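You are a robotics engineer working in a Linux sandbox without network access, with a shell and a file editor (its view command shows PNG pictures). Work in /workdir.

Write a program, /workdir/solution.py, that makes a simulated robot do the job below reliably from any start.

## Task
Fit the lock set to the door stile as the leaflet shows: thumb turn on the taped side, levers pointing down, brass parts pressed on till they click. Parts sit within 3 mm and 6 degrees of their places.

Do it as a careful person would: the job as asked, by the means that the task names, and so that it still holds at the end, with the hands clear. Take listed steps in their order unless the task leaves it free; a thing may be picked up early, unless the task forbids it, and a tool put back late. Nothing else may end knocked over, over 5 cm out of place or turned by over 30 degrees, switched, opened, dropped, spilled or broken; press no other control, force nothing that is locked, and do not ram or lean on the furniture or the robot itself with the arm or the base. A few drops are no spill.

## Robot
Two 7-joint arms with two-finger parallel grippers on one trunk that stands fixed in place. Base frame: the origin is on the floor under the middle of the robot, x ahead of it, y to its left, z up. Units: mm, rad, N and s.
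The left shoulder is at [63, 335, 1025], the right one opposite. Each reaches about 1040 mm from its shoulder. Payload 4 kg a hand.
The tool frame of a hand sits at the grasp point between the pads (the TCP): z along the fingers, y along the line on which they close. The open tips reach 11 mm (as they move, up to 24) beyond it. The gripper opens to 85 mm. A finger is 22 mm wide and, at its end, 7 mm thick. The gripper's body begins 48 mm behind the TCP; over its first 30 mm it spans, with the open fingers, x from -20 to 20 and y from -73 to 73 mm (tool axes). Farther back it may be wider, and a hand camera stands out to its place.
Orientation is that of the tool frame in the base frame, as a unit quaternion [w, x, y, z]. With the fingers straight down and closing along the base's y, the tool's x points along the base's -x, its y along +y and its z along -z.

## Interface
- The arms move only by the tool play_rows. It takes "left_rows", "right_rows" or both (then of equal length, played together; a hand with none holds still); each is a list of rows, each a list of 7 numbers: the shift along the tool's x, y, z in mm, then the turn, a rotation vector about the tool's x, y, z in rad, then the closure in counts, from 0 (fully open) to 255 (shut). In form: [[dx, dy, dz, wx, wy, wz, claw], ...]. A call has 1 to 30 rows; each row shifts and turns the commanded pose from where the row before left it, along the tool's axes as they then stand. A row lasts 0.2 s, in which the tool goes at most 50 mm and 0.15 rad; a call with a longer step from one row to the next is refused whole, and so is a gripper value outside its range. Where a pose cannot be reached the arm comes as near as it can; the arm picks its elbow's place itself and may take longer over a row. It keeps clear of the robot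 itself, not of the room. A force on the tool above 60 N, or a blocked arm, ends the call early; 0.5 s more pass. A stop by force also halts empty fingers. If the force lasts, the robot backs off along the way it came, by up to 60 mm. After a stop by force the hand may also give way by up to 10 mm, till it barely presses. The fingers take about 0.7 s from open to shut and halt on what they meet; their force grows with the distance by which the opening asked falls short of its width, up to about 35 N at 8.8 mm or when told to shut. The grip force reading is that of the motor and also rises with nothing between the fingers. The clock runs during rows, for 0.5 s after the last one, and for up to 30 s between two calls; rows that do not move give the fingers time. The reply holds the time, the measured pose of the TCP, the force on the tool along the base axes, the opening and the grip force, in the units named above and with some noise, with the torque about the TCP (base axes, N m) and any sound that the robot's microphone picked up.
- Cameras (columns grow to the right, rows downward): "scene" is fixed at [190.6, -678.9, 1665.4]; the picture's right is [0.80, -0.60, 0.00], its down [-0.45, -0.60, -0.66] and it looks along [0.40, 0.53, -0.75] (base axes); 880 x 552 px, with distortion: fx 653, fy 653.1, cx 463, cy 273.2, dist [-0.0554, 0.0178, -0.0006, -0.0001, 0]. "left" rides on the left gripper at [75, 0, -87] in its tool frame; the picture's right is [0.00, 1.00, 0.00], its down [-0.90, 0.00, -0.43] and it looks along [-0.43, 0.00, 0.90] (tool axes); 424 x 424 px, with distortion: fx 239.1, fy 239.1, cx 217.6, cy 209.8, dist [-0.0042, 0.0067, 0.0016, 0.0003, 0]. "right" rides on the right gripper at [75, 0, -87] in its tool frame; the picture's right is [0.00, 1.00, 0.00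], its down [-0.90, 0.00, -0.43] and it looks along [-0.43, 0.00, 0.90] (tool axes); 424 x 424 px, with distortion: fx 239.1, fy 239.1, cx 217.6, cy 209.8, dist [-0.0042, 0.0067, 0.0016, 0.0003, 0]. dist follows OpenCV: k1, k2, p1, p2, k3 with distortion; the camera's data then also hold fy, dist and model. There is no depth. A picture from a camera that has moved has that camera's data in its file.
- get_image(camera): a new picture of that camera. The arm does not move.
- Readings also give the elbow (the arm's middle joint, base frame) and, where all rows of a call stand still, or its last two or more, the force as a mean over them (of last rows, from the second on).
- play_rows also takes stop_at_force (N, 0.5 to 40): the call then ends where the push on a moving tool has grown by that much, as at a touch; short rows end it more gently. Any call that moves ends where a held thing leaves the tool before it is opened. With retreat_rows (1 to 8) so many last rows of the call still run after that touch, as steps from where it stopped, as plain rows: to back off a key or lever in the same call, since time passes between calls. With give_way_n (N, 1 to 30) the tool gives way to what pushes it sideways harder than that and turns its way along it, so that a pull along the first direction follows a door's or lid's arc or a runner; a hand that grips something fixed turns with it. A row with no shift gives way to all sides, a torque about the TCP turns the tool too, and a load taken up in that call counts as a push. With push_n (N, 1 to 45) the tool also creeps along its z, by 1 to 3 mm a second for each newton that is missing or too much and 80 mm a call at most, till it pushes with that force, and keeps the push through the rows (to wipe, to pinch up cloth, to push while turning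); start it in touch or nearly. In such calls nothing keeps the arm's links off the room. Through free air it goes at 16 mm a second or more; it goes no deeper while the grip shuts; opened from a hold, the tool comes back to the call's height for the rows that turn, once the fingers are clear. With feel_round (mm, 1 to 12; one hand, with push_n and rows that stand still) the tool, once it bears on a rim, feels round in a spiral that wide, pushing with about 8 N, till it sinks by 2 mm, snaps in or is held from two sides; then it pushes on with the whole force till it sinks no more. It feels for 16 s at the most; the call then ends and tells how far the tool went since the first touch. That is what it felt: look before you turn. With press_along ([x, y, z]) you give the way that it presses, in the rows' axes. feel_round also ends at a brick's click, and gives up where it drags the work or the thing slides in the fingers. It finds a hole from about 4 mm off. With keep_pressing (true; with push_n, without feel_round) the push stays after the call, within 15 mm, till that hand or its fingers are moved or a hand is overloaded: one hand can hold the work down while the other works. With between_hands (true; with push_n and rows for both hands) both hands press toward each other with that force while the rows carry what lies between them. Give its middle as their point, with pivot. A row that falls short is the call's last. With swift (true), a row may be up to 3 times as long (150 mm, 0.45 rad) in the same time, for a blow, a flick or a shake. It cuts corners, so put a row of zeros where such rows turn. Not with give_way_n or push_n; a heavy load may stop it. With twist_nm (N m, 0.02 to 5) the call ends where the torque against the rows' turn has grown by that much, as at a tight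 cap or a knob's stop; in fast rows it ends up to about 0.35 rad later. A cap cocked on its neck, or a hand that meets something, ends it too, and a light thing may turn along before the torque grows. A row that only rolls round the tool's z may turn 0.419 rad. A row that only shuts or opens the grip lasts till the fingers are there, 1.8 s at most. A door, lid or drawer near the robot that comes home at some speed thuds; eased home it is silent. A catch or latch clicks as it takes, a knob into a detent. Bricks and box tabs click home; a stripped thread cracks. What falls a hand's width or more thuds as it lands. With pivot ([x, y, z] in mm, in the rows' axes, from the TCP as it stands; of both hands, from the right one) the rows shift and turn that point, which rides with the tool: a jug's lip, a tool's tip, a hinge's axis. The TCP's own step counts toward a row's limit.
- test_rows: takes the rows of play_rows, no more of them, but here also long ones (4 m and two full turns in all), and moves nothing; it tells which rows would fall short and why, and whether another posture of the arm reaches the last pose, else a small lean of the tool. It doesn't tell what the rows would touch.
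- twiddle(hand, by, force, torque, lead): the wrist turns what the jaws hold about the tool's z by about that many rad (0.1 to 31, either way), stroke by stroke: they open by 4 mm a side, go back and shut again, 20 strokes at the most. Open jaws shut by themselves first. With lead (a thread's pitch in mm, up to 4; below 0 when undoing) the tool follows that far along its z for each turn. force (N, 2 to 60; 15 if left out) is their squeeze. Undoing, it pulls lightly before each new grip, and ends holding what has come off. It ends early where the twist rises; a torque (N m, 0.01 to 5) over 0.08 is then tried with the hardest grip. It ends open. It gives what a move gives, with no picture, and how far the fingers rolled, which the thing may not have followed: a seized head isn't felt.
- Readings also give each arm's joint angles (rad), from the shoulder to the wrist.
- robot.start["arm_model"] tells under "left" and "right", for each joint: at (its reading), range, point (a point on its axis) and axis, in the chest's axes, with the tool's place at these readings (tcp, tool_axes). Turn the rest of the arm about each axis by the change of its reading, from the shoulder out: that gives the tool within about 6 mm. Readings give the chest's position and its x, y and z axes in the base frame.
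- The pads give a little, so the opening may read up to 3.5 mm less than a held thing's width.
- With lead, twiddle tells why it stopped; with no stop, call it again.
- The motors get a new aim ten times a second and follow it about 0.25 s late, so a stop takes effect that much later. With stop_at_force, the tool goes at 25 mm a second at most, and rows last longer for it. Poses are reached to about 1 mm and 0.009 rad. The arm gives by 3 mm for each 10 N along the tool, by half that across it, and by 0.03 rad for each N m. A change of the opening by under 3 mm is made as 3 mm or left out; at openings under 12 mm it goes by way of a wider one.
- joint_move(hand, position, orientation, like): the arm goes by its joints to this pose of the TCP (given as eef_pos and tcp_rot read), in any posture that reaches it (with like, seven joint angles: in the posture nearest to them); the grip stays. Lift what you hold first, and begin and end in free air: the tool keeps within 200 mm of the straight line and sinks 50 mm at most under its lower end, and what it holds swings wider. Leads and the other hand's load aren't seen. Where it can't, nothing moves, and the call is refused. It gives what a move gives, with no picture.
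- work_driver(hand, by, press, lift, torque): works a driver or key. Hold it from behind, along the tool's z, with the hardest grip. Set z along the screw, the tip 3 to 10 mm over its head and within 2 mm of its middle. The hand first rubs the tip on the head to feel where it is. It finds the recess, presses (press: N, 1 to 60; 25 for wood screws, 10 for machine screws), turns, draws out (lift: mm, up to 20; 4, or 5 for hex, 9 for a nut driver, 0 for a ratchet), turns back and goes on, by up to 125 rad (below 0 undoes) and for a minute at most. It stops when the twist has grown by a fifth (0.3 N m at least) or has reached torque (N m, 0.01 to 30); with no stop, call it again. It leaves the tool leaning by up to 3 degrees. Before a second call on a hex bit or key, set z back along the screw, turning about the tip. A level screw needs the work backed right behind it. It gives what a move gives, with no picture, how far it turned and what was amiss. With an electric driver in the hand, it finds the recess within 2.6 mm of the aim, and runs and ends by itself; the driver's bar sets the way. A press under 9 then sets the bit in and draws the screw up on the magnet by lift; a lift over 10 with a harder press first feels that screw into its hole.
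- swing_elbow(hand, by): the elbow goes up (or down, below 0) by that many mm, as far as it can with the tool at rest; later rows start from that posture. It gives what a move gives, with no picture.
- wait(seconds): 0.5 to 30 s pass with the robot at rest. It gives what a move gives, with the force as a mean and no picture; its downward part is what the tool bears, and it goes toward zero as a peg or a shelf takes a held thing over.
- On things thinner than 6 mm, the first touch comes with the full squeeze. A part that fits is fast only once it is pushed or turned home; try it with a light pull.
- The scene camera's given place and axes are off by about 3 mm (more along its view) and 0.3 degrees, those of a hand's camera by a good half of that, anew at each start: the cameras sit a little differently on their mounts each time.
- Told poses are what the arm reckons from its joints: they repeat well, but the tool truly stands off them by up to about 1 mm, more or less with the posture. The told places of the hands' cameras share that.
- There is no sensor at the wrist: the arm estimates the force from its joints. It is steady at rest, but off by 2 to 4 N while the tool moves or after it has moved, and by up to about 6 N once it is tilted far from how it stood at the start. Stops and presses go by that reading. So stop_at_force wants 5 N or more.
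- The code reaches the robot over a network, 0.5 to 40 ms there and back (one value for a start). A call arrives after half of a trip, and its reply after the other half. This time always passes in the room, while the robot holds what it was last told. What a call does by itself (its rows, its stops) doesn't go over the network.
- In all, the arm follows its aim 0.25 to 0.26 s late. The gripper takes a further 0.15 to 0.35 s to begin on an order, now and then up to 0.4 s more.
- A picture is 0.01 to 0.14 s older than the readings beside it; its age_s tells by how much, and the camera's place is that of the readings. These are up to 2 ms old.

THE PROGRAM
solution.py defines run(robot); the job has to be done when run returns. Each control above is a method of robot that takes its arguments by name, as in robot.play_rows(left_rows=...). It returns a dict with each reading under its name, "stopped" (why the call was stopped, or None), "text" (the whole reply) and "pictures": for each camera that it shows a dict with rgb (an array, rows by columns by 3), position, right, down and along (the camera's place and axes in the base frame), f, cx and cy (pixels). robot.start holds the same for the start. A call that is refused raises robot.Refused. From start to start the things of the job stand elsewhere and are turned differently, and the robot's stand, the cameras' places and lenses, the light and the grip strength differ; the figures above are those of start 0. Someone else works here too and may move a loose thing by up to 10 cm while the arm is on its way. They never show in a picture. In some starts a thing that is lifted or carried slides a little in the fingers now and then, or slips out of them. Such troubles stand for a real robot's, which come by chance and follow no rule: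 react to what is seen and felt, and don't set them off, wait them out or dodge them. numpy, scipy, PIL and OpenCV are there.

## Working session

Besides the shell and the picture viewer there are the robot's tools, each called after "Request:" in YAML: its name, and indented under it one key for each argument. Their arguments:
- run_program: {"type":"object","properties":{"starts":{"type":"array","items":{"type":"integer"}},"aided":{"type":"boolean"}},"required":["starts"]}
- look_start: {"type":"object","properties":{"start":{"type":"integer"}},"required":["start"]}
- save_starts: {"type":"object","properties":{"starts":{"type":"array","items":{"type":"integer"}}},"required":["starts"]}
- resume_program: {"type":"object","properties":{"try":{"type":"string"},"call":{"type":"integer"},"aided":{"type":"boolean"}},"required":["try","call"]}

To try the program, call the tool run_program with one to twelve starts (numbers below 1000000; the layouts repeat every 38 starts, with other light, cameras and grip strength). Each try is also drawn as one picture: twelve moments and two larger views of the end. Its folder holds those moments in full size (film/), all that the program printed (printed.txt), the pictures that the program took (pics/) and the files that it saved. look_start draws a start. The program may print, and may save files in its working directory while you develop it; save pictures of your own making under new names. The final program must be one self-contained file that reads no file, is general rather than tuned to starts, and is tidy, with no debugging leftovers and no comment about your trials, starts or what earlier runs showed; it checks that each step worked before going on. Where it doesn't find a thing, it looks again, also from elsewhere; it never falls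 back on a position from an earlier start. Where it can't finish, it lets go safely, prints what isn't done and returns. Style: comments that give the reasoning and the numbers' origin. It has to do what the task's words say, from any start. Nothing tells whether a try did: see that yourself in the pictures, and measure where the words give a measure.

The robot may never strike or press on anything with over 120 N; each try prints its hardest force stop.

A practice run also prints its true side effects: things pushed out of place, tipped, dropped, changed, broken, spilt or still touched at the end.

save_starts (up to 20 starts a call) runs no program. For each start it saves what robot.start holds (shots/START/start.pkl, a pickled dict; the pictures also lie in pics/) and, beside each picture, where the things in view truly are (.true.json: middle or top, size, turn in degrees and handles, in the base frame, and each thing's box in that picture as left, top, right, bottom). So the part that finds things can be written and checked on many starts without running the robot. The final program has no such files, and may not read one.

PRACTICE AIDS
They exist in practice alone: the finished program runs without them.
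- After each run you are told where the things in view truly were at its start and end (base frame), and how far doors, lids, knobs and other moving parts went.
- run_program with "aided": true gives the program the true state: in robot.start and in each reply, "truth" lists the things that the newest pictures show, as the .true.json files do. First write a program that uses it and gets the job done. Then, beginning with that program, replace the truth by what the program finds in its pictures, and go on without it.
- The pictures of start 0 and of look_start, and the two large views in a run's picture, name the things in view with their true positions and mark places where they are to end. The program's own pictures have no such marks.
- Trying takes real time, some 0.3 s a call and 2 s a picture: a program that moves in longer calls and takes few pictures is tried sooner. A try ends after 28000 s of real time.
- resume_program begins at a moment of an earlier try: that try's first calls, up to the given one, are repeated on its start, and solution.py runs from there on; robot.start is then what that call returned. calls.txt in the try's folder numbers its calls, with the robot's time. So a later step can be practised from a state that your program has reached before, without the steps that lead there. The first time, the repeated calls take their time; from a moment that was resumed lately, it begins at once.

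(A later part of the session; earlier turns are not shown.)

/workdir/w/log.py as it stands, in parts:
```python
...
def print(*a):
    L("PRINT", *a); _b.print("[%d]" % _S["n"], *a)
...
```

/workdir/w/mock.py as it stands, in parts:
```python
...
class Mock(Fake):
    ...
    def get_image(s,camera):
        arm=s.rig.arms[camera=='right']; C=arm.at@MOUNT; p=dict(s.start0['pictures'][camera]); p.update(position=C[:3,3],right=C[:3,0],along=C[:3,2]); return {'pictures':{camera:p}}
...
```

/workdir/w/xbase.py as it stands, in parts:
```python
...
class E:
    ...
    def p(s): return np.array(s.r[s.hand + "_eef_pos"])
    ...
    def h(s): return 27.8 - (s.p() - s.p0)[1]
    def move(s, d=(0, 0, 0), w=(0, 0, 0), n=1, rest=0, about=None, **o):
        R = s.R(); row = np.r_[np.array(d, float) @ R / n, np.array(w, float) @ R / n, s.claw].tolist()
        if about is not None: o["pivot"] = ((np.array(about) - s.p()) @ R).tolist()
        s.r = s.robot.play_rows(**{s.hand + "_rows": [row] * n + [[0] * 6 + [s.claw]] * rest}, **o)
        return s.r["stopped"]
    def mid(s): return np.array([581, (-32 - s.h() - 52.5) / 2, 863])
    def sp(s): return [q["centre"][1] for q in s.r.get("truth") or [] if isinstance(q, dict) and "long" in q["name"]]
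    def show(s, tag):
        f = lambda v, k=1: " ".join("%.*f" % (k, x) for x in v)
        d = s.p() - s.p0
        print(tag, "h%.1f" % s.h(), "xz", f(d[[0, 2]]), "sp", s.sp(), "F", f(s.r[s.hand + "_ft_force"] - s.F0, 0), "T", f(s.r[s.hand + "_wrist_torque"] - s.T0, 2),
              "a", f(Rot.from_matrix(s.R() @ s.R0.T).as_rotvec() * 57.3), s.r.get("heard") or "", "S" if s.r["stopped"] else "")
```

```bash
cd /workdir; cat > w/x1.py <<'EOF'
def run(robot):
    e = E(robot); e.show("start")
    e.move((0, 24, 0), n=6, rest=2); e.show("in")
    for i in range(5):
        e.move(w=(0, 0, 0.02), n=2, rest=2, about=e.mid()); e.show("cock")
    e.move(w=(0, 0, -0.04), n=2, rest=2, about=e.mid()); e.show("cock")
    for k in range(2):
        e.move((0, -8, 0), n=3, rest=2); e.show("back")
        e.move((0, 8, 0), n=3, rest=2); e.show("fwd")
    e.move(w=(0, 0, -0.06), n=2, rest=2, about=e.mid()); e.show("uncock")
    for k in range(1):
        e.move((0, -8, 0), n=3, rest=2); e.show("back")
        e.move((0, 8, 0), n=3, rest=2); e.show("fwd")
    for d in ((0, 0, -3), (0, 0, 6), (3, 0, -3)):
        e.move(d, n=2, rest=2); e.show("side")
        e.move((0, -8, 0), n=3, rest=2); e.show("back")
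        e.move((0, 8, 0), n=3, rest=2); e.show("fwd")
EOF
cat w/xbase.py w/x1.py > solution.py
```

```text
(no output)
```

Request:
resume_program:
  try: "020_start506"
  call: 783
  aided: true

```text
start 506: the program ran to its end; ended at 1212 s after 23 calls; force stops 0; side effects: ls lever0 is still touched; picture: runs/022_start506/film.png
truly, at the start (base frame, mm): mortise lock middle [737.0, 359.0, 799.0], turned -105.0 degrees; long spindle middle [552.0, -403.0, 764.0], turned -109.0 degrees; short spindle middle [495.0, -384.0, 763.0], turned -109.0 degrees; lock faceplate middle [609.0, -422.0, 761.0], turned -19.0 degrees; lever rose middle [467.0, 202.0, 745.0], turned 64.0 degrees; lever rose middle [420.0, -176.0, 745.0], turned 165.0 degrees; red indicator middle [629.0, 248.0, 750.0], turned 53.0 degrees; thumb turn middle [437.0, -78.0, 758.0], turned 144.0 degrees; door lever middle [596.0, 143.0, 749.0], turned 171.0 degrees; door lever middle [614.0, -99.0, 749.0], turned -166.0 degrees
truly, at the end (base frame, mm): mortise lock middle [620.0, 0.0, 887.0], turned -90.0 degrees; long spindle middle [581.0, 4.0, 863.0], turned 91.0 degrees; lock faceplate middle [620.0, 0.0, 919.0], turned -90.0 degrees; lever rose middle [581.0, -27.0, 863.0], turned 180.0 degrees; thumb turn middle [659.0, -41.0, 863.0], turned -3.0 degrees; door lever middle [582.0, -66.0, 819.0], turned 75.0 degrees; door lever middle [581.0, 61.0, 818.0], turned -5.0 degrees; parts rest middle [557.0, -405.0, 750.0], turned -109.0 degrees; leaflet middle [817.0, -371.0, 873.0], turned -89.0 degrees
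start h27.8 xz 0.0 0.0 sp [-1.0] F 0 0 0 T 0.00 0.00 0.00 a 0.0 0.0 0.0  
in h3.4 xz 0.4 -0.5 sp [4.0] F 1 -1 1 T -0.04 0.01 0.24 a 0.0 0.0 0.0  
cock h3.7 xz 0.6 -0.5 sp [3.0] F -1 0 1 T -0.12 -0.23 -0.15 a 0.5 -0.0 0.7  
cock h3.8 xz 1.5 -0.5 sp [3.0] F 0 1 0 T -0.05 -0.01 -0.03 a 0.4 -0.0 1.9  
cock h4.3 xz 2.8 -0.5 sp [3.0] F -1 -2 0 T 0.08 -0.05 -0.16 a 0.3 0.0 2.8  
cock h4.4 xz 3.3 -0.5 sp [3.0] F 0 -3 1 T -0.06 0.04 0.02 a 0.2 0.0 4.0  
cock h4.3 xz 4.0 -0.4 sp [3.0] F -0 -4 0 T -0.15 0.03 -0.17 a 0.2 -0.0 5.3  
cock h3.8 xz 2.6 -0.2 sp [3.0] F 0 -2 0 T 0.01 -0.03 -0.03 a 0.1 0.1 3.2  
back h11.5 xz 2.6 -0.5 sp [-4.0] F -0 2 0 T -0.08 0.04 0.14 a 0.1 0.0 3.2  
fwd h3.8 xz 2.8 -0.3 sp [0.0] F -0 -2 -0 T 0.11 0.08 -0.03 a 0.0 0.1 3.1  
back h11.3 xz 2.8 -0.5 sp [-6.0] F 0 -0 0 T -0.06 0.08 0.11 a 0.1 0.0 3.2  
fwd h3.8 xz 2.7 -0.2 sp [-2.0] F -1 -1 0 T -0.13 -0.09 0.11 a -0.1 0.0 3.3  
uncock h4.2 xz 0.6 -0.3 sp [-2.0] F 1 2 1 T -0.13 -0.06 0.08 a -0.0 -0.1 -0.2  
back h11.2 xz 0.3 0.0 sp [-9.0] F 0 1 1 T -0.27 -0.03 0.08 a 0.4 -0.1 -0.2  
fwd h3.6 xz 0.8 -0.7 sp [-2.0] F 0 -1 0 T 0.03 0.00 0.12 a 0.4 -0.1 -0.2  
side h3.4 xz 0.2 -2.2 sp [-2.0] F -1 0 1 T 0.11 -0.09 0.01 a 0.6 -0.1 -0.1  
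back h10.3 xz 0.2 -2.6 sp [-3.0] F -2 1 4 T 0.06 -0.06 0.04 a 0.8 -0.1 -0.1  
fwd h6.6 xz 0.3 -2.8 sp [-2.0] F -4 -4 4 T 0.29 -0.06 -0.01 a 0.8 -0.1 -0.1  
side h3.8 xz 0.6 0.3 sp [-1.0] F -2 -2 1 T -0.33 -0.03 0.06 a -0.0 0.0 -0.1  
back h10.1 xz 0.3 0.7 sp [-1.0] F -2 2 -1 T -0.48 -0.11 -0.09 a -0.1 -0.0 -0.1  
fwd h5.4 xz 0.3 0.8 sp [4.0] F -4 -3 -1 T -0.43 -0.07 -0.03 a -0.2 -0.1 -0.0  
side h4.7 xz 1.1 -0.1 sp [4.0] F -6 -5 1 T -0.23 -0.19 0.15 a 0.3 -0.0 0.4  
back h9.4 xz 1.2 0.0 sp [4.0] F -4 3 1 T -0.21 -0.03 0.14 a 0.3 -0.0 0.4  
fwd h4.3 xz 1.3 0.0 sp [4.0] F -6 -2 1 T -0.27 -0.09 0.26 a 0.3 -0.0 0.4
```

```bash
cd /workdir; cat > w/x1.py <<'EOF'
def to(e, h):
    e.move((0, e.h() - h, 0), n=3, rest=1)
    if abs(e.h() - h) > 0.7: e.move((0, e.h() - h, 0), n=1, rest=1)
def run(robot):
    e = E(robot)
    e.move((0, 24, 0), n=6, rest=2)
    for i in range(4):
        e.move(w=(0, 0, 0.045), n=2, rest=2, about=e.mid()); e.show("cock")
    to(e, 10); e.show("back"); to(e, 3.5); e.show("fwd")
    e.move(w=(0, 0, -0.18), n=4, rest=2, about=e.mid()); e.show("uncock")
    to(e, 10); e.show("back")
    for d in (4, -8):
        e.move((d, 0, 0), n=2, rest=2); e.show("side")
        to(e, 3.5); e.show("fwd"); to(e, 10); e.show("back")
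EOF
cat w/xbase.py w/x1.py > solution.py
```

```text
(no output)
```

Request:
resume_program:
  try: "020_start506"
  call: 783
  aided: true

```text
start 506: the program ran to its end; ended at 1204 s after 20 calls; force stops 0; side effects: ls lever0 is still touched; picture: runs/023_start506/film.png
truly, at the start (base frame, mm): mortise lock middle [737.0, 359.0, 799.0], turned -105.0 degrees; long spindle middle [552.0, -403.0, 764.0], turned -109.0 degrees; short spindle middle [495.0, -384.0, 763.0], turned -109.0 degrees; lock faceplate middle [609.0, -422.0, 761.0], turned -19.0 degrees; lever rose middle [467.0, 202.0, 745.0], turned 64.0 degrees; lever rose middle [420.0, -176.0, 745.0], turned 165.0 degrees; red indicator middle [629.0, 248.0, 750.0], turned 53.0 degrees; thumb turn middle [437.0, -78.0, 758.0], turned 144.0 degrees; door lever middle [596.0, 143.0, 749.0], turned 171.0 degrees; door lever middle [614.0, -99.0, 749.0], turned -166.0 degrees
truly, at the end (base frame, mm): mortise lock middle [620.0, 0.0, 887.0], turned -90.0 degrees; long spindle middle [581.0, -9.0, 863.0], turned 89.0 degrees; lock faceplate middle [620.0, 0.0, 919.0], turned -90.0 degrees; lever rose middle [581.0, -27.0, 863.0], turned 180.0 degrees; thumb turn middle [659.0, -41.0, 863.0], turned -3.0 degrees; door lever middle [580.0, -72.0, 818.0], turned -8.0 degrees; door lever middle [581.0, 61.0, 818.0], turned -5.0 degrees; parts rest middle [557.0, -405.0, 750.0], turned -109.0 degrees; leaflet middle [817.0, -371.0, 873.0], turned -89.0 degrees
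cock h3.6 xz 2.1 -0.9 sp [4.0] F -1 1 1 T -0.18 -0.21 -0.09 a 0.3 -0.0 2.3  
cock h4.1 xz 3.5 -0.9 sp [3.0] F -1 -4 0 T -0.02 -0.01 -0.39 a 0.2 0.1 4.6  
cock h3.9 xz 5.4 -0.4 sp [3.0] F -3 -5 -1 T 0.14 -0.02 -0.23 a 0.2 -0.0 7.2  
cock h3.8 xz 6.9 -0.5 sp [3.0] F -2 -4 -0 T 0.06 0.16 -0.12 a 0.2 0.1 9.6  
back h9.7 xz 7.1 -0.4 sp [-2.0] F -1 2 1 T -0.27 -0.02 -0.23 a 0.0 0.1 9.7  
fwd h3.8 xz 6.8 -0.6 sp [4.0] F -2 -2 1 T -0.09 -0.11 -0.03 a 0.1 0.2 9.8  
uncock h2.9 xz 0.2 -0.2 sp [3.0] F -1 0 1 T -0.24 -0.04 -0.01 a 0.1 -0.1 -0.2  
back h10.6 xz 0.4 -0.2 sp [-5.0] F -1 -0 1 T -0.14 -0.07 0.15 a 0.2 -0.1 -0.1  
side h9.9 xz 1.0 -0.2 sp [-5.0] F -5 -2 1 T -0.08 0.07 0.21 a 0.2 0.1 0.4  
fwd h3.7 xz 1.3 -0.6 sp [-4.0] F -6 -2 1 T -0.26 -0.14 0.18 a 0.2 0.0 0.5  
back h10.7 xz 1.3 -0.5 sp [-10.0] F -4 2 0 T -0.13 0.01 0.26 a 0.2 0.1 0.4  
side h13.2 xz -2.2 -0.3 sp [-12.0] F 2 1 1 T -0.07 -0.12 -0.16 a 0.1 -0.1 -0.5  
fwd h4.1 xz -2.0 -0.6 sp [-9.0] F 2 -3 1 T -0.17 -0.07 -0.21 a -0.1 -0.1 -0.6  
back h10.2 xz -2.1 -0.5 sp [-9.0] F 3 2 0 T -0.14 0.04 -0.03 a -0.0 -0.1 -0.5
```

```bash
cd /workdir; ls shots/0 shots/0/pics 2>/dev/null | head -20; python - <<'EOF'
import json,glob
f=glob.glob('/workdir/shots/0/**/*scene*.true.json',recursive=True)[0]
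d=json.load(open(f))
for q in (d if isinstance(d,list) else d.get('things',d)): print(str(q)[:230])
EOF
```

```text
shots/0:
pics
start.pkl

shots/0/pics:
000_left.json
000_left.png
000_left.true.json
000_right.json
000_right.png
000_right.true.json
000_scene.json
000_scene.png
000_scene.true.json
{'name': 'mortise lock', 'centre': [538.0, 296.0, 799.0], 'size': [24.0, 180.0, 102.0], 'yaw': -54.0, 'tilt': 0, 'foot_top_z': [748.0, 850.0], 'box': [278, 149, 328, 208]}
{'name': 'long spindle', 'centre': [635.0, -457.0, 764.0], 'size': [108.0, 8.0, 8.0], 'yaw': -99.0, 'tilt': 0, 'foot_top_z': [760.0, 768.0], 'box': [587, 419, 635, 481]}
{'name': 'short spindle', 'centre': [576.0, -448.0, 763.0], 'size': [76.0, 6.0, 6.0], 'yaw': -99.0, 'tilt': 0, 'foot_top_z': [760.0, 766.0], 'box': [561, 445, 593, 490]}
{'name': 'lock faceplate', 'centre': [694.0, -467.0, 761.0], 'size': [24.0, 180.0, 3.0], 'yaw': -9.0, 'tilt': 0, 'foot_top_z': [760.0, 763.0], 'box': [600, 384, 687, 486]}
{'name': 'lever rose', 'centre': [681.0, -224.0, 745.0], 'size': [50.0, 50.0, 10.0], 'yaw': -168.0, 'tilt': 0, 'foot_top_z': [740.0, 750.0], 'box': [514, 326, 546, 353]}
{'name': 'lever rose', 'centre': [693.0, -304.0, 745.0], 'size': [50.0, 50.0, 10.0], 'yaw': -77.0, 'tilt': 0, 'foot_top_z': [740.0, 750.0], 'box': [551, 353, 583, 382]}
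{'name': 'red indicator', 'centre': [774.0, 208.0, 750.0], 'size': [40.0, 40.0, 21.0], 'yaw': -22.0, 'tilt': 0, 'foot_top_z': [740.0, 761.0], 'box': [419, 175, 439, 194]}
{'name': 'thumb turn', 'centre': [490.0, -188.0, 758.0], 'size': [40.0, 40.0, 37.0], 'yaw': 99.0, 'tilt': 0, 'foot_top_z': [740.0, 777.0], 'box': [414, 366, 440, 395]}
{'name': 'door lever', 'centre': [712.0, 39.0, 749.0], 'size': [110.0, 19.0, 58.0], 'yaw': 145.0, 'tilt': 90, 'foot_top_z': [740.0, 759.0], 'box': [425, 230, 457, 241]}
{'name': 'door lever', 'centre': [542.0, -317.0, 749.0], 'size': [110.0, 19.0, 58.0], 'yaw': 162.0, 'tilt': 90, 'foot_top_z': [740.0, 759.0], 'box': [472, 394, 538, 448]}
```

```bash
cd /workdir; cat > w/x1.py <<'EOF'
def to(e, h):
    e.move((0, e.h() - h, 0), n=3, rest=1)
    if abs(e.h() - h) > 0.9: e.move((0, e.h() - h, 0), n=1, rest=1)
def share(e, h):
    h0, s0 = e.h(), e.sp()[0]; to(e, h); return "%+.0f%+.0f/%.1f" % (s0, e.sp()[0] - s0, h0 - e.h())
def run(robot):
    e = E(robot); rng = np.random.default_rng(1)
    e.move((0, 24, 0), n=6, rest=2)
    for i in range(18):
        off = np.array([rng.uniform(-2, 2), 0, rng.uniform(-2, 2)]); side = rng.choice([-1, 1]) * 4.5; cock = (0.0, 0.12, -0.12)[i % 3]
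        e.move(off, rest=1)
        if cock: e.move(w=(0, 0, cock), n=2, rest=1, about=e.mid())
        a = share(e, 9.5)
        if cock: e.move(w=(0, 0, -cock), n=2, rest=1, about=e.mid())
        e.move((side, 0, 0), rest=1); F = e.r["right_ft_force"] - e.F0
        b = share(e, 3)
        print("off %4.1f %4.1f cock %5.2f a %s side %+.0f F%+.0f b %s" % (off[0], off[2], cock, a, side, F[0], b))
        e.move(-off - (side, 0, 0), rest=1)
        for k in range(3):
            if e.sp()[0] >= 3: break
            e.move((-3.5, 0, 0), rest=1); to(e, 12); e.move((3.5, 0, 0), rest=1); to(e, 3)
EOF
cat w/xbase.py w/x1.py > solution.py
```

```text
(no output)
```

Request:
resume_program:
  try: "020_start506"
  call: 783
  aided: true

```text
start 506: the program ran to its end; ended at 1472 s after 271 calls; force stops 0; side effects: ls lever0 is still touched; picture: runs/024_start506/film.png
truly, at the start (base frame, mm): mortise lock middle [737.0, 359.0, 799.0], turned -105.0 degrees; long spindle middle [552.0, -403.0, 764.0], turned -109.0 degrees; short spindle middle [495.0, -384.0, 763.0], turned -109.0 degrees; lock faceplate middle [609.0, -422.0, 761.0], turned -19.0 degrees; lever rose middle [467.0, 202.0, 745.0], turned 64.0 degrees; lever rose middle [420.0, -176.0, 745.0], turned 165.0 degrees; red indicator middle [629.0, 248.0, 750.0], turned 53.0 degrees; thumb turn middle [437.0, -78.0, 758.0], turned 144.0 degrees; door lever middle [596.0, 143.0, 749.0], turned 171.0 degrees; door lever middle [614.0, -99.0, 749.0], turned -166.0 degrees
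truly, at the end (base frame, mm): mortise lock middle [620.0, 0.0, 887.0], turned -90.0 degrees; long spindle middle [581.0, -2.0, 863.0], turned 90.0 degrees; lock faceplate middle [620.0, 0.0, 919.0], turned -90.0 degrees; lever rose middle [581.0, -27.0, 863.0], turned 180.0 degrees; thumb turn middle [659.0, -41.0, 863.0], turned -3.0 degrees; door lever middle [580.0, -67.0, 820.0], turned -114.0 degrees; door lever middle [581.0, 61.0, 818.0], turned -6.0 degrees; parts rest middle [557.0, -405.0, 750.0], turned -109.0 degrees; leaflet middle [817.0, -371.0, 873.0], turned -89.0 degrees
off  0.0  1.8 cock  0.00 a +4+0/-5.6 side -4 F+4 b +3+1/8.6
off  1.8 -0.8 cock  0.12 a +2-5/-6.3 side -4 F+1 b -4+5/8.2
off -0.3  1.3 cock -0.12 a +2-5/-5.5 side -4 F+5 b -3+7/9.1
off  0.2 -1.9 cock  0.00 a +4-3/-8.0 side -4 F+5 b +1+0/6.5
off  1.0  0.2 cock  0.12 a +4-6/-5.4 side +4 F-5 b -1+0/6.3
off  1.2 -0.8 cock -0.12 a +4-5/-5.6 side -4 F+4 b -2+0/6.9
off -0.2 -1.5 cock  0.00 a +4-1/-6.8 side -4 F+5 b +3+0/7.9
off -1.2 -1.0 cock  0.12 a +4-6/-7.0 side -4 F+7 b -1+0/7.1
off  1.0 -0.9 cock -0.12 a +3-5/-5.4 side -4 F+4 b -2+0/7.7
off  1.9  1.8 cock  0.00 a +4-1/-7.3 side -4 F+2 b +3+1/8.7
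off  0.9  0.2 cock  0.12 a +3-7/-7.9 side +4 F-7 b -4+1/9.3
off -1.4  1.9 cock -0.12 a +1-6/-6.5 side -4 F+10 b -5+0/10.8
off  0.1 -1.5 cock  0.00 a -2-3/-6.1 side -4 F+6 b -6+1/7.9
off  1.1  0.5 cock  0.12 a -4-6/-6.0 side +4 F-6 b -11+2/9.0
off  1.7 -1.8 cock -0.12 a +3-6/-5.9 side +4 F-8 b -3+0/6.6
off -0.2 -1.8 cock  0.00 a +4+0/-6.3 side +4 F-5 b +4+0/5.5
off  0.6  1.4 cock  0.12 a +4-5/-5.7 side -4 F+5 b -2+1/10.2
off -1.0  1.4 cock -0.12 a -2-1/-2.2 side +4 F-3 b -3+1/10.9
```

```bash
cd /workdir; cat > w/x1.py <<'EOF'
def to(e, h, k=3):
    e.move((0, e.h() - h, 0), n=3, rest=1)
    for _ in range(k):
        if abs(e.h() - h) > 0.7: e.move((0, 0.8 * (e.h() - h), 0), n=1, rest=1)
def run(robot):
    e = E(robot); rng = np.random.default_rng(2); out = []
    e.move((0, 17, 0), n=6, rest=2)
    for i in range(24):
        off = np.array([rng.uniform(-1.5, 1.5), 0, rng.uniform(-1.5, 1.5)]); side = (1, -1)[i // 2 % 2] * 6.5; cock = (0.1, -0.1)[i % 2]
        e.move(off, rest=1); s0 = e.sp()[0]
        e.move(w=(0, 0, cock), n=2, rest=1, about=e.mid())
        to(e, 3.5, 0); s1, h1 = e.sp()[0], e.h()
        to(e, h1 + 5); s2 = e.sp()[0]
        e.move(w=(0, 0, -cock), n=2, rest=1, about=e.mid())
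        e.move((side, 0, 0), n=2, rest=1); F = e.r["right_ft_force"] - e.F0
        to(e, 2.5, 0); s3 = e.sp()[0]
        out.append("%+.0f%+.0f z%+.0f F%.0f: %.0f %.0f %.0f %.0f" % (cock * 10, side / 6.5, off[2], abs(F[0]), s0, s1, s2, s3))
        to(e, 11, 0)
        e.move(-off - (side, 0, 0), n=2, rest=1)
    print(" | ".join(out))
EOF
cat w/xbase.py w/x1.py > solution.py
```

```text
(no output)
```

Request:
resume_program:
  try: "020_start506"
  call: 783
  aided: true

```text
start 506: the program ran to its end; ended at 1485 s after 265 calls; force stops 0; side effects: ls lever0 is still touched; picture: runs/025_start506/film.png
truly, at the start (base frame, mm): mortise lock middle [737.0, 359.0, 799.0], turned -105.0 degrees; long spindle middle [552.0, -403.0, 764.0], turned -109.0 degrees; short spindle middle [495.0, -384.0, 763.0], turned -109.0 degrees; lock faceplate middle [609.0, -422.0, 761.0], turned -19.0 degrees; lever rose middle [467.0, 202.0, 745.0], turned 64.0 degrees; lever rose middle [420.0, -176.0, 745.0], turned 165.0 degrees; red indicator middle [629.0, 248.0, 750.0], turned 53.0 degrees; thumb turn middle [437.0, -78.0, 758.0], turned 144.0 degrees; door lever middle [596.0, 143.0, 749.0], turned 171.0 degrees; door lever middle [614.0, -99.0, 749.0], turned -166.0 degrees
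truly, at the end (base frame, mm): mortise lock middle [620.0, 0.0, 887.0], turned -90.0 degrees; long spindle middle [581.0, -9.0, 863.0], turned 90.0 degrees; lock faceplate middle [620.0, 0.0, 919.0], turned -90.0 degrees; lever rose middle [581.0, -27.0, 863.0], turned 180.0 degrees; thumb turn middle [659.0, -41.0, 863.0], turned -3.0 degrees; door lever middle [581.0, -71.0, 819.0], turned -92.0 degrees; door lever middle [581.0, 61.0, 818.0], turned -4.0 degrees; parts rest middle [557.0, -405.0, 750.0], turned -109.0 degrees; leaflet middle [817.0, -371.0, 873.0], turned -89.0 degrees
+1+1 z-1 F8: 4 4 -1 0 | -1+1 z-1 F11: -1 4 -1 0 | +1-1 z+1 F7: -1 4 -2 -1 | -1-1 z-1 F8: -1 -1 -5 -7 | +1+1 z+0 F6: -7 -7 -12 -9 | -1+1 z-1 F8: -12 -9 -13 -9 | +1-1 z+1 F9: -9 -5 -9 -10 | -1-1 z+0 F9: -10 -9 -15 -12 | +1+1 z+1 F11: -10 -10 -15 -12 | -1+1 z-1 F7: -10 -9 -13 -9 | +1-1 z+0 F6: -9 -5 -10 -10 | -1-1 z+1 F3: -10 -9 -14 -9 | +1+1 z+1 F9: -8 -8 -13 -13 | -1+1 z+1 F10: -12 -10 -14 -10 | +1-1 z-1 F9: -9 -7 -13 -12 | -1-1 z+1 F7: -8 -8 -14 -12 | +1+1 z+1 F11: -9 -9 -14 -13 | -1+1 z-0 F12: -10 -9 -14 -14 | +1-1 z+0 F6: -9 -9 -13 -10 | -1-1 z-0 F4: -10 -10 -14 -6 | +1+1 z+0 F12: -7 -6 -11 -11 | -1+1 z-0 F11: -11 -10 -15 -13 | +1-1 z-0 F6: -9 -9 -14 -9 | -1-1 z-1 F6: -9 -8 -13 -8
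```

```bash
cd /workdir; cat > w/x1.py <<'EOF'
def run(robot):
    e = E(robot)
    e.sp = lambda: [(q["name"][:4], q["centre"][1]) for q in e.r.get("truth") or [] if isinstance(q, dict) and ("short" in q["name"] or "indic" in q["name"])]
    for c in ("right", "scene", "left"):
        r = robot.get_image(camera=c)
        if any("short" in q["name"] for q in r["truth"]): print(c); break
    e.move(rest=1); e.show("start")
    for i in range(9):
        e.move((0, 1.3, 0), rest=2); e.show("in")
    e.move((0, -10, 0), rest=2); e.show("out")
EOF
cat w/xbase.py w/x1.py > solution.py
```

```text
(no output)
```

Request:
resume_program:
  try: "020_start506"
  call: 353
  aided: true

```text
start 506: the program ran to its end; ended at 541 s after 12 calls; force stops 0; side effects: ls turn0 is still touched; picture: runs/026_start506/film.png
truly, at the start (base frame, mm): mortise lock middle [737.0, 359.0, 799.0], turned -105.0 degrees; long spindle middle [552.0, -403.0, 764.0], turned -109.0 degrees; short spindle middle [495.0, -384.0, 763.0], turned -109.0 degrees; lock faceplate middle [609.0, -422.0, 761.0], turned -19.0 degrees; lever rose middle [467.0, 202.0, 745.0], turned 64.0 degrees; lever rose middle [420.0, -176.0, 745.0], turned 165.0 degrees; red indicator middle [629.0, 248.0, 750.0], turned 53.0 degrees; thumb turn middle [437.0, -78.0, 758.0], turned 144.0 degrees; door lever middle [596.0, 143.0, 749.0], turned 171.0 degrees; door lever middle [614.0, -99.0, 749.0], turned -166.0 degrees
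truly, at the end (base frame, mm): mortise lock middle [620.0, 0.0, 887.0], turned -90.0 degrees; long spindle middle [581.0, -1.0, 863.0], turned 90.0 degrees; lock faceplate middle [620.0, 0.0, 919.0], turned -90.0 degrees; lever rose middle [467.0, 202.0, 745.0], turned 64.0 degrees; lever rose middle [420.0, -176.0, 745.0], turned 165.0 degrees; red indicator middle [659.0, 33.0, 863.0], turned 0.0 degrees; thumb turn middle [437.0, -78.0, 758.0], turned 144.0 degrees; door lever middle [596.0, 143.0, 749.0], turned 171.0 degrees; door lever middle [614.0, -99.0, 749.0], turned -166.0 degrees; lock holder middle [737.0, 359.0, 760.0], turned -105.0 degrees; leaflet middle [817.0, -371.0, 873.0], turned -89.0 degrees; parts rest middle [557.0, -405.0, 750.0], turned -109.0 degrees
right
start h27.8 xz 0.0 0.0 sp [('shor', -1.0), ('red ', 33.0)] F 0 0 -0 T 0.00 0.02 0.02 a 0.0 0.0 0.0  
in h26.7 xz 0.1 -0.3 sp [('shor', -1.0), ('red ', 33.0)] F 1 -1 -0 T 0.07 0.02 0.12 a 0.0 0.0 0.0  
in h25.5 xz 0.3 -0.4 sp [('shor', 0.0), ('red ', 33.0)] F 1 -1 -0 T 0.07 0.00 0.07 a 0.0 0.0 0.0  
in h24.2 xz -0.3 -0.3 sp [('shor', 2.0), ('red ', 33.0)] F 0 -1 -1 T 0.19 0.00 -0.10 a -0.1 -0.0 0.1  
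in h23.1 xz 0.3 -0.3 sp [('shor', 3.0), ('red ', 33.0)] F 0 -2 -1 T 0.11 -0.04 -0.12 a 0.0 0.0 0.0  
in h23.0 xz 0.5 -0.2 sp [('shor', 3.0), ('red ', 33.0)] F -0 -4 -0 T 0.12 -0.03 -0.05 a 0.0 0.0 0.0  
in h22.9 xz 0.4 -0.2 sp [('shor', 3.0), ('red ', 33.0)] F -0 -6 -0 T 0.14 -0.01 -0.04 a 0.0 0.0 0.0  
in h22.9 xz 0.5 -0.2 sp [('shor', 3.0), ('red ', 33.0)] F -1 -7 -0 T 0.11 -0.02 -0.02 a 0.0 0.0 0.0  
in h22.8 xz 0.6 -0.1 sp [('shor', 3.0), ('red ', 33.0)] F -2 -9 -0 T 0.11 -0.02 -0.01 a 0.0 0.0 0.0  
in h22.7 xz 0.7 0.1 sp [('shor', 3.0), ('red ', 33.0)] F -3 -12 -0 T 0.15 -0.01 0.05 a 0.0 0.0 0.0  
out h26.0 xz -0.4 -0.3 sp [('shor', 3.0), ('red ', 33.0)] F 0 0 -1 T 0.14 -0.02 0.02 a 0.0 0.0 0.0
```

```bash
cd /workdir; cat > w/x1.py <<'EOF'
def run(robot):
    e = E(robot)
    robot.get_image(camera="right")
    out = []
    for i in range(36):
        e.move((0, 0.2, 0), rest=1)
        out.append("%.2f:%.0f:%.0f" % (e.p()[1] - e.p0[1], [q["centre"][1] for q in e.r["truth"] if "short" in q["name"]][0], (e.r["right_ft_force"] - e.F0)[1]))
    print(" ".join(out))
EOF
cat w/xbase.py w/x1.py > solution.py
```

```text
(no output)
```

Request:
resume_program:
  try: "020_start506"
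  call: 353
  aided: true

```text
start 506: the program ran to its end; ended at 561 s after 37 calls; force stops 0; side effects: ls pin is still touched; ls turn0 is still touched; picture: runs/027_start506/film.png
truly, at the start (base frame, mm): mortise lock middle [737.0, 359.0, 799.0], turned -105.0 degrees; long spindle middle [552.0, -403.0, 764.0], turned -109.0 degrees; short spindle middle [495.0, -384.0, 763.0], turned -109.0 degrees; lock faceplate middle [609.0, -422.0, 761.0], turned -19.0 degrees; lever rose middle [467.0, 202.0, 745.0], turned 64.0 degrees; lever rose middle [420.0, -176.0, 745.0], turned 165.0 degrees; red indicator middle [629.0, 248.0, 750.0], turned 53.0 degrees; thumb turn middle [437.0, -78.0, 758.0], turned 144.0 degrees; door lever middle [596.0, 143.0, 749.0], turned 171.0 degrees; door lever middle [614.0, -99.0, 749.0], turned -166.0 degrees
truly, at the end (base frame, mm): mortise lock middle [620.0, 0.0, 887.0], turned -90.0 degrees; long spindle middle [581.0, -1.0, 863.0], turned 90.0 degrees; lock faceplate middle [620.0, 0.0, 919.0], turned -90.0 degrees; lever rose middle [467.0, 202.0, 745.0], turned 64.0 degrees; lever rose middle [420.0, -176.0, 745.0], turned 165.0 degrees; red indicator middle [659.0, 33.0, 863.0], turned 0.0 degrees; thumb turn middle [437.0, -78.0, 758.0], turned 144.0 degrees; door lever middle [596.0, 143.0, 749.0], turned 171.0 degrees; door lever middle [614.0, -99.0, 749.0], turned -166.0 degrees; lock holder middle [737.0, 359.0, 760.0], turned -105.0 degrees; leaflet middle [817.0, -371.0, 873.0], turned -89.0 degrees; parts rest middle [557.0, -405.0, 750.0], turned -109.0 degrees
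0.00:-1:0 0.00:-1:0 0.00:-1:0 1.00:-1:0 1.00:-1:1 1.00:-1:0 1.00:-1:1 1.00:-1:1 2.00:0:0 2.00:0:0 2.00:0:0 2.00:0:0 2.00:0:0 2.50:1:0 2.50:1:0 3.60:2:-1 3.60:2:-1 3.60:2:-1 3.60:2:-1 3.60:2:-1 3.60:2:-1 4.60:3:-0 4.60:3:-0 4.60:3:-0 4.60:3:-0 4.70:3:-2 4.80:3:-3 4.80:3:-3 4.80:3:-3 4.80:3:-3 4.80:3:-3 4.80:3:-5 4.80:3:-4 4.80:3:-5 4.80:3:-4 4.80:3:-4
```

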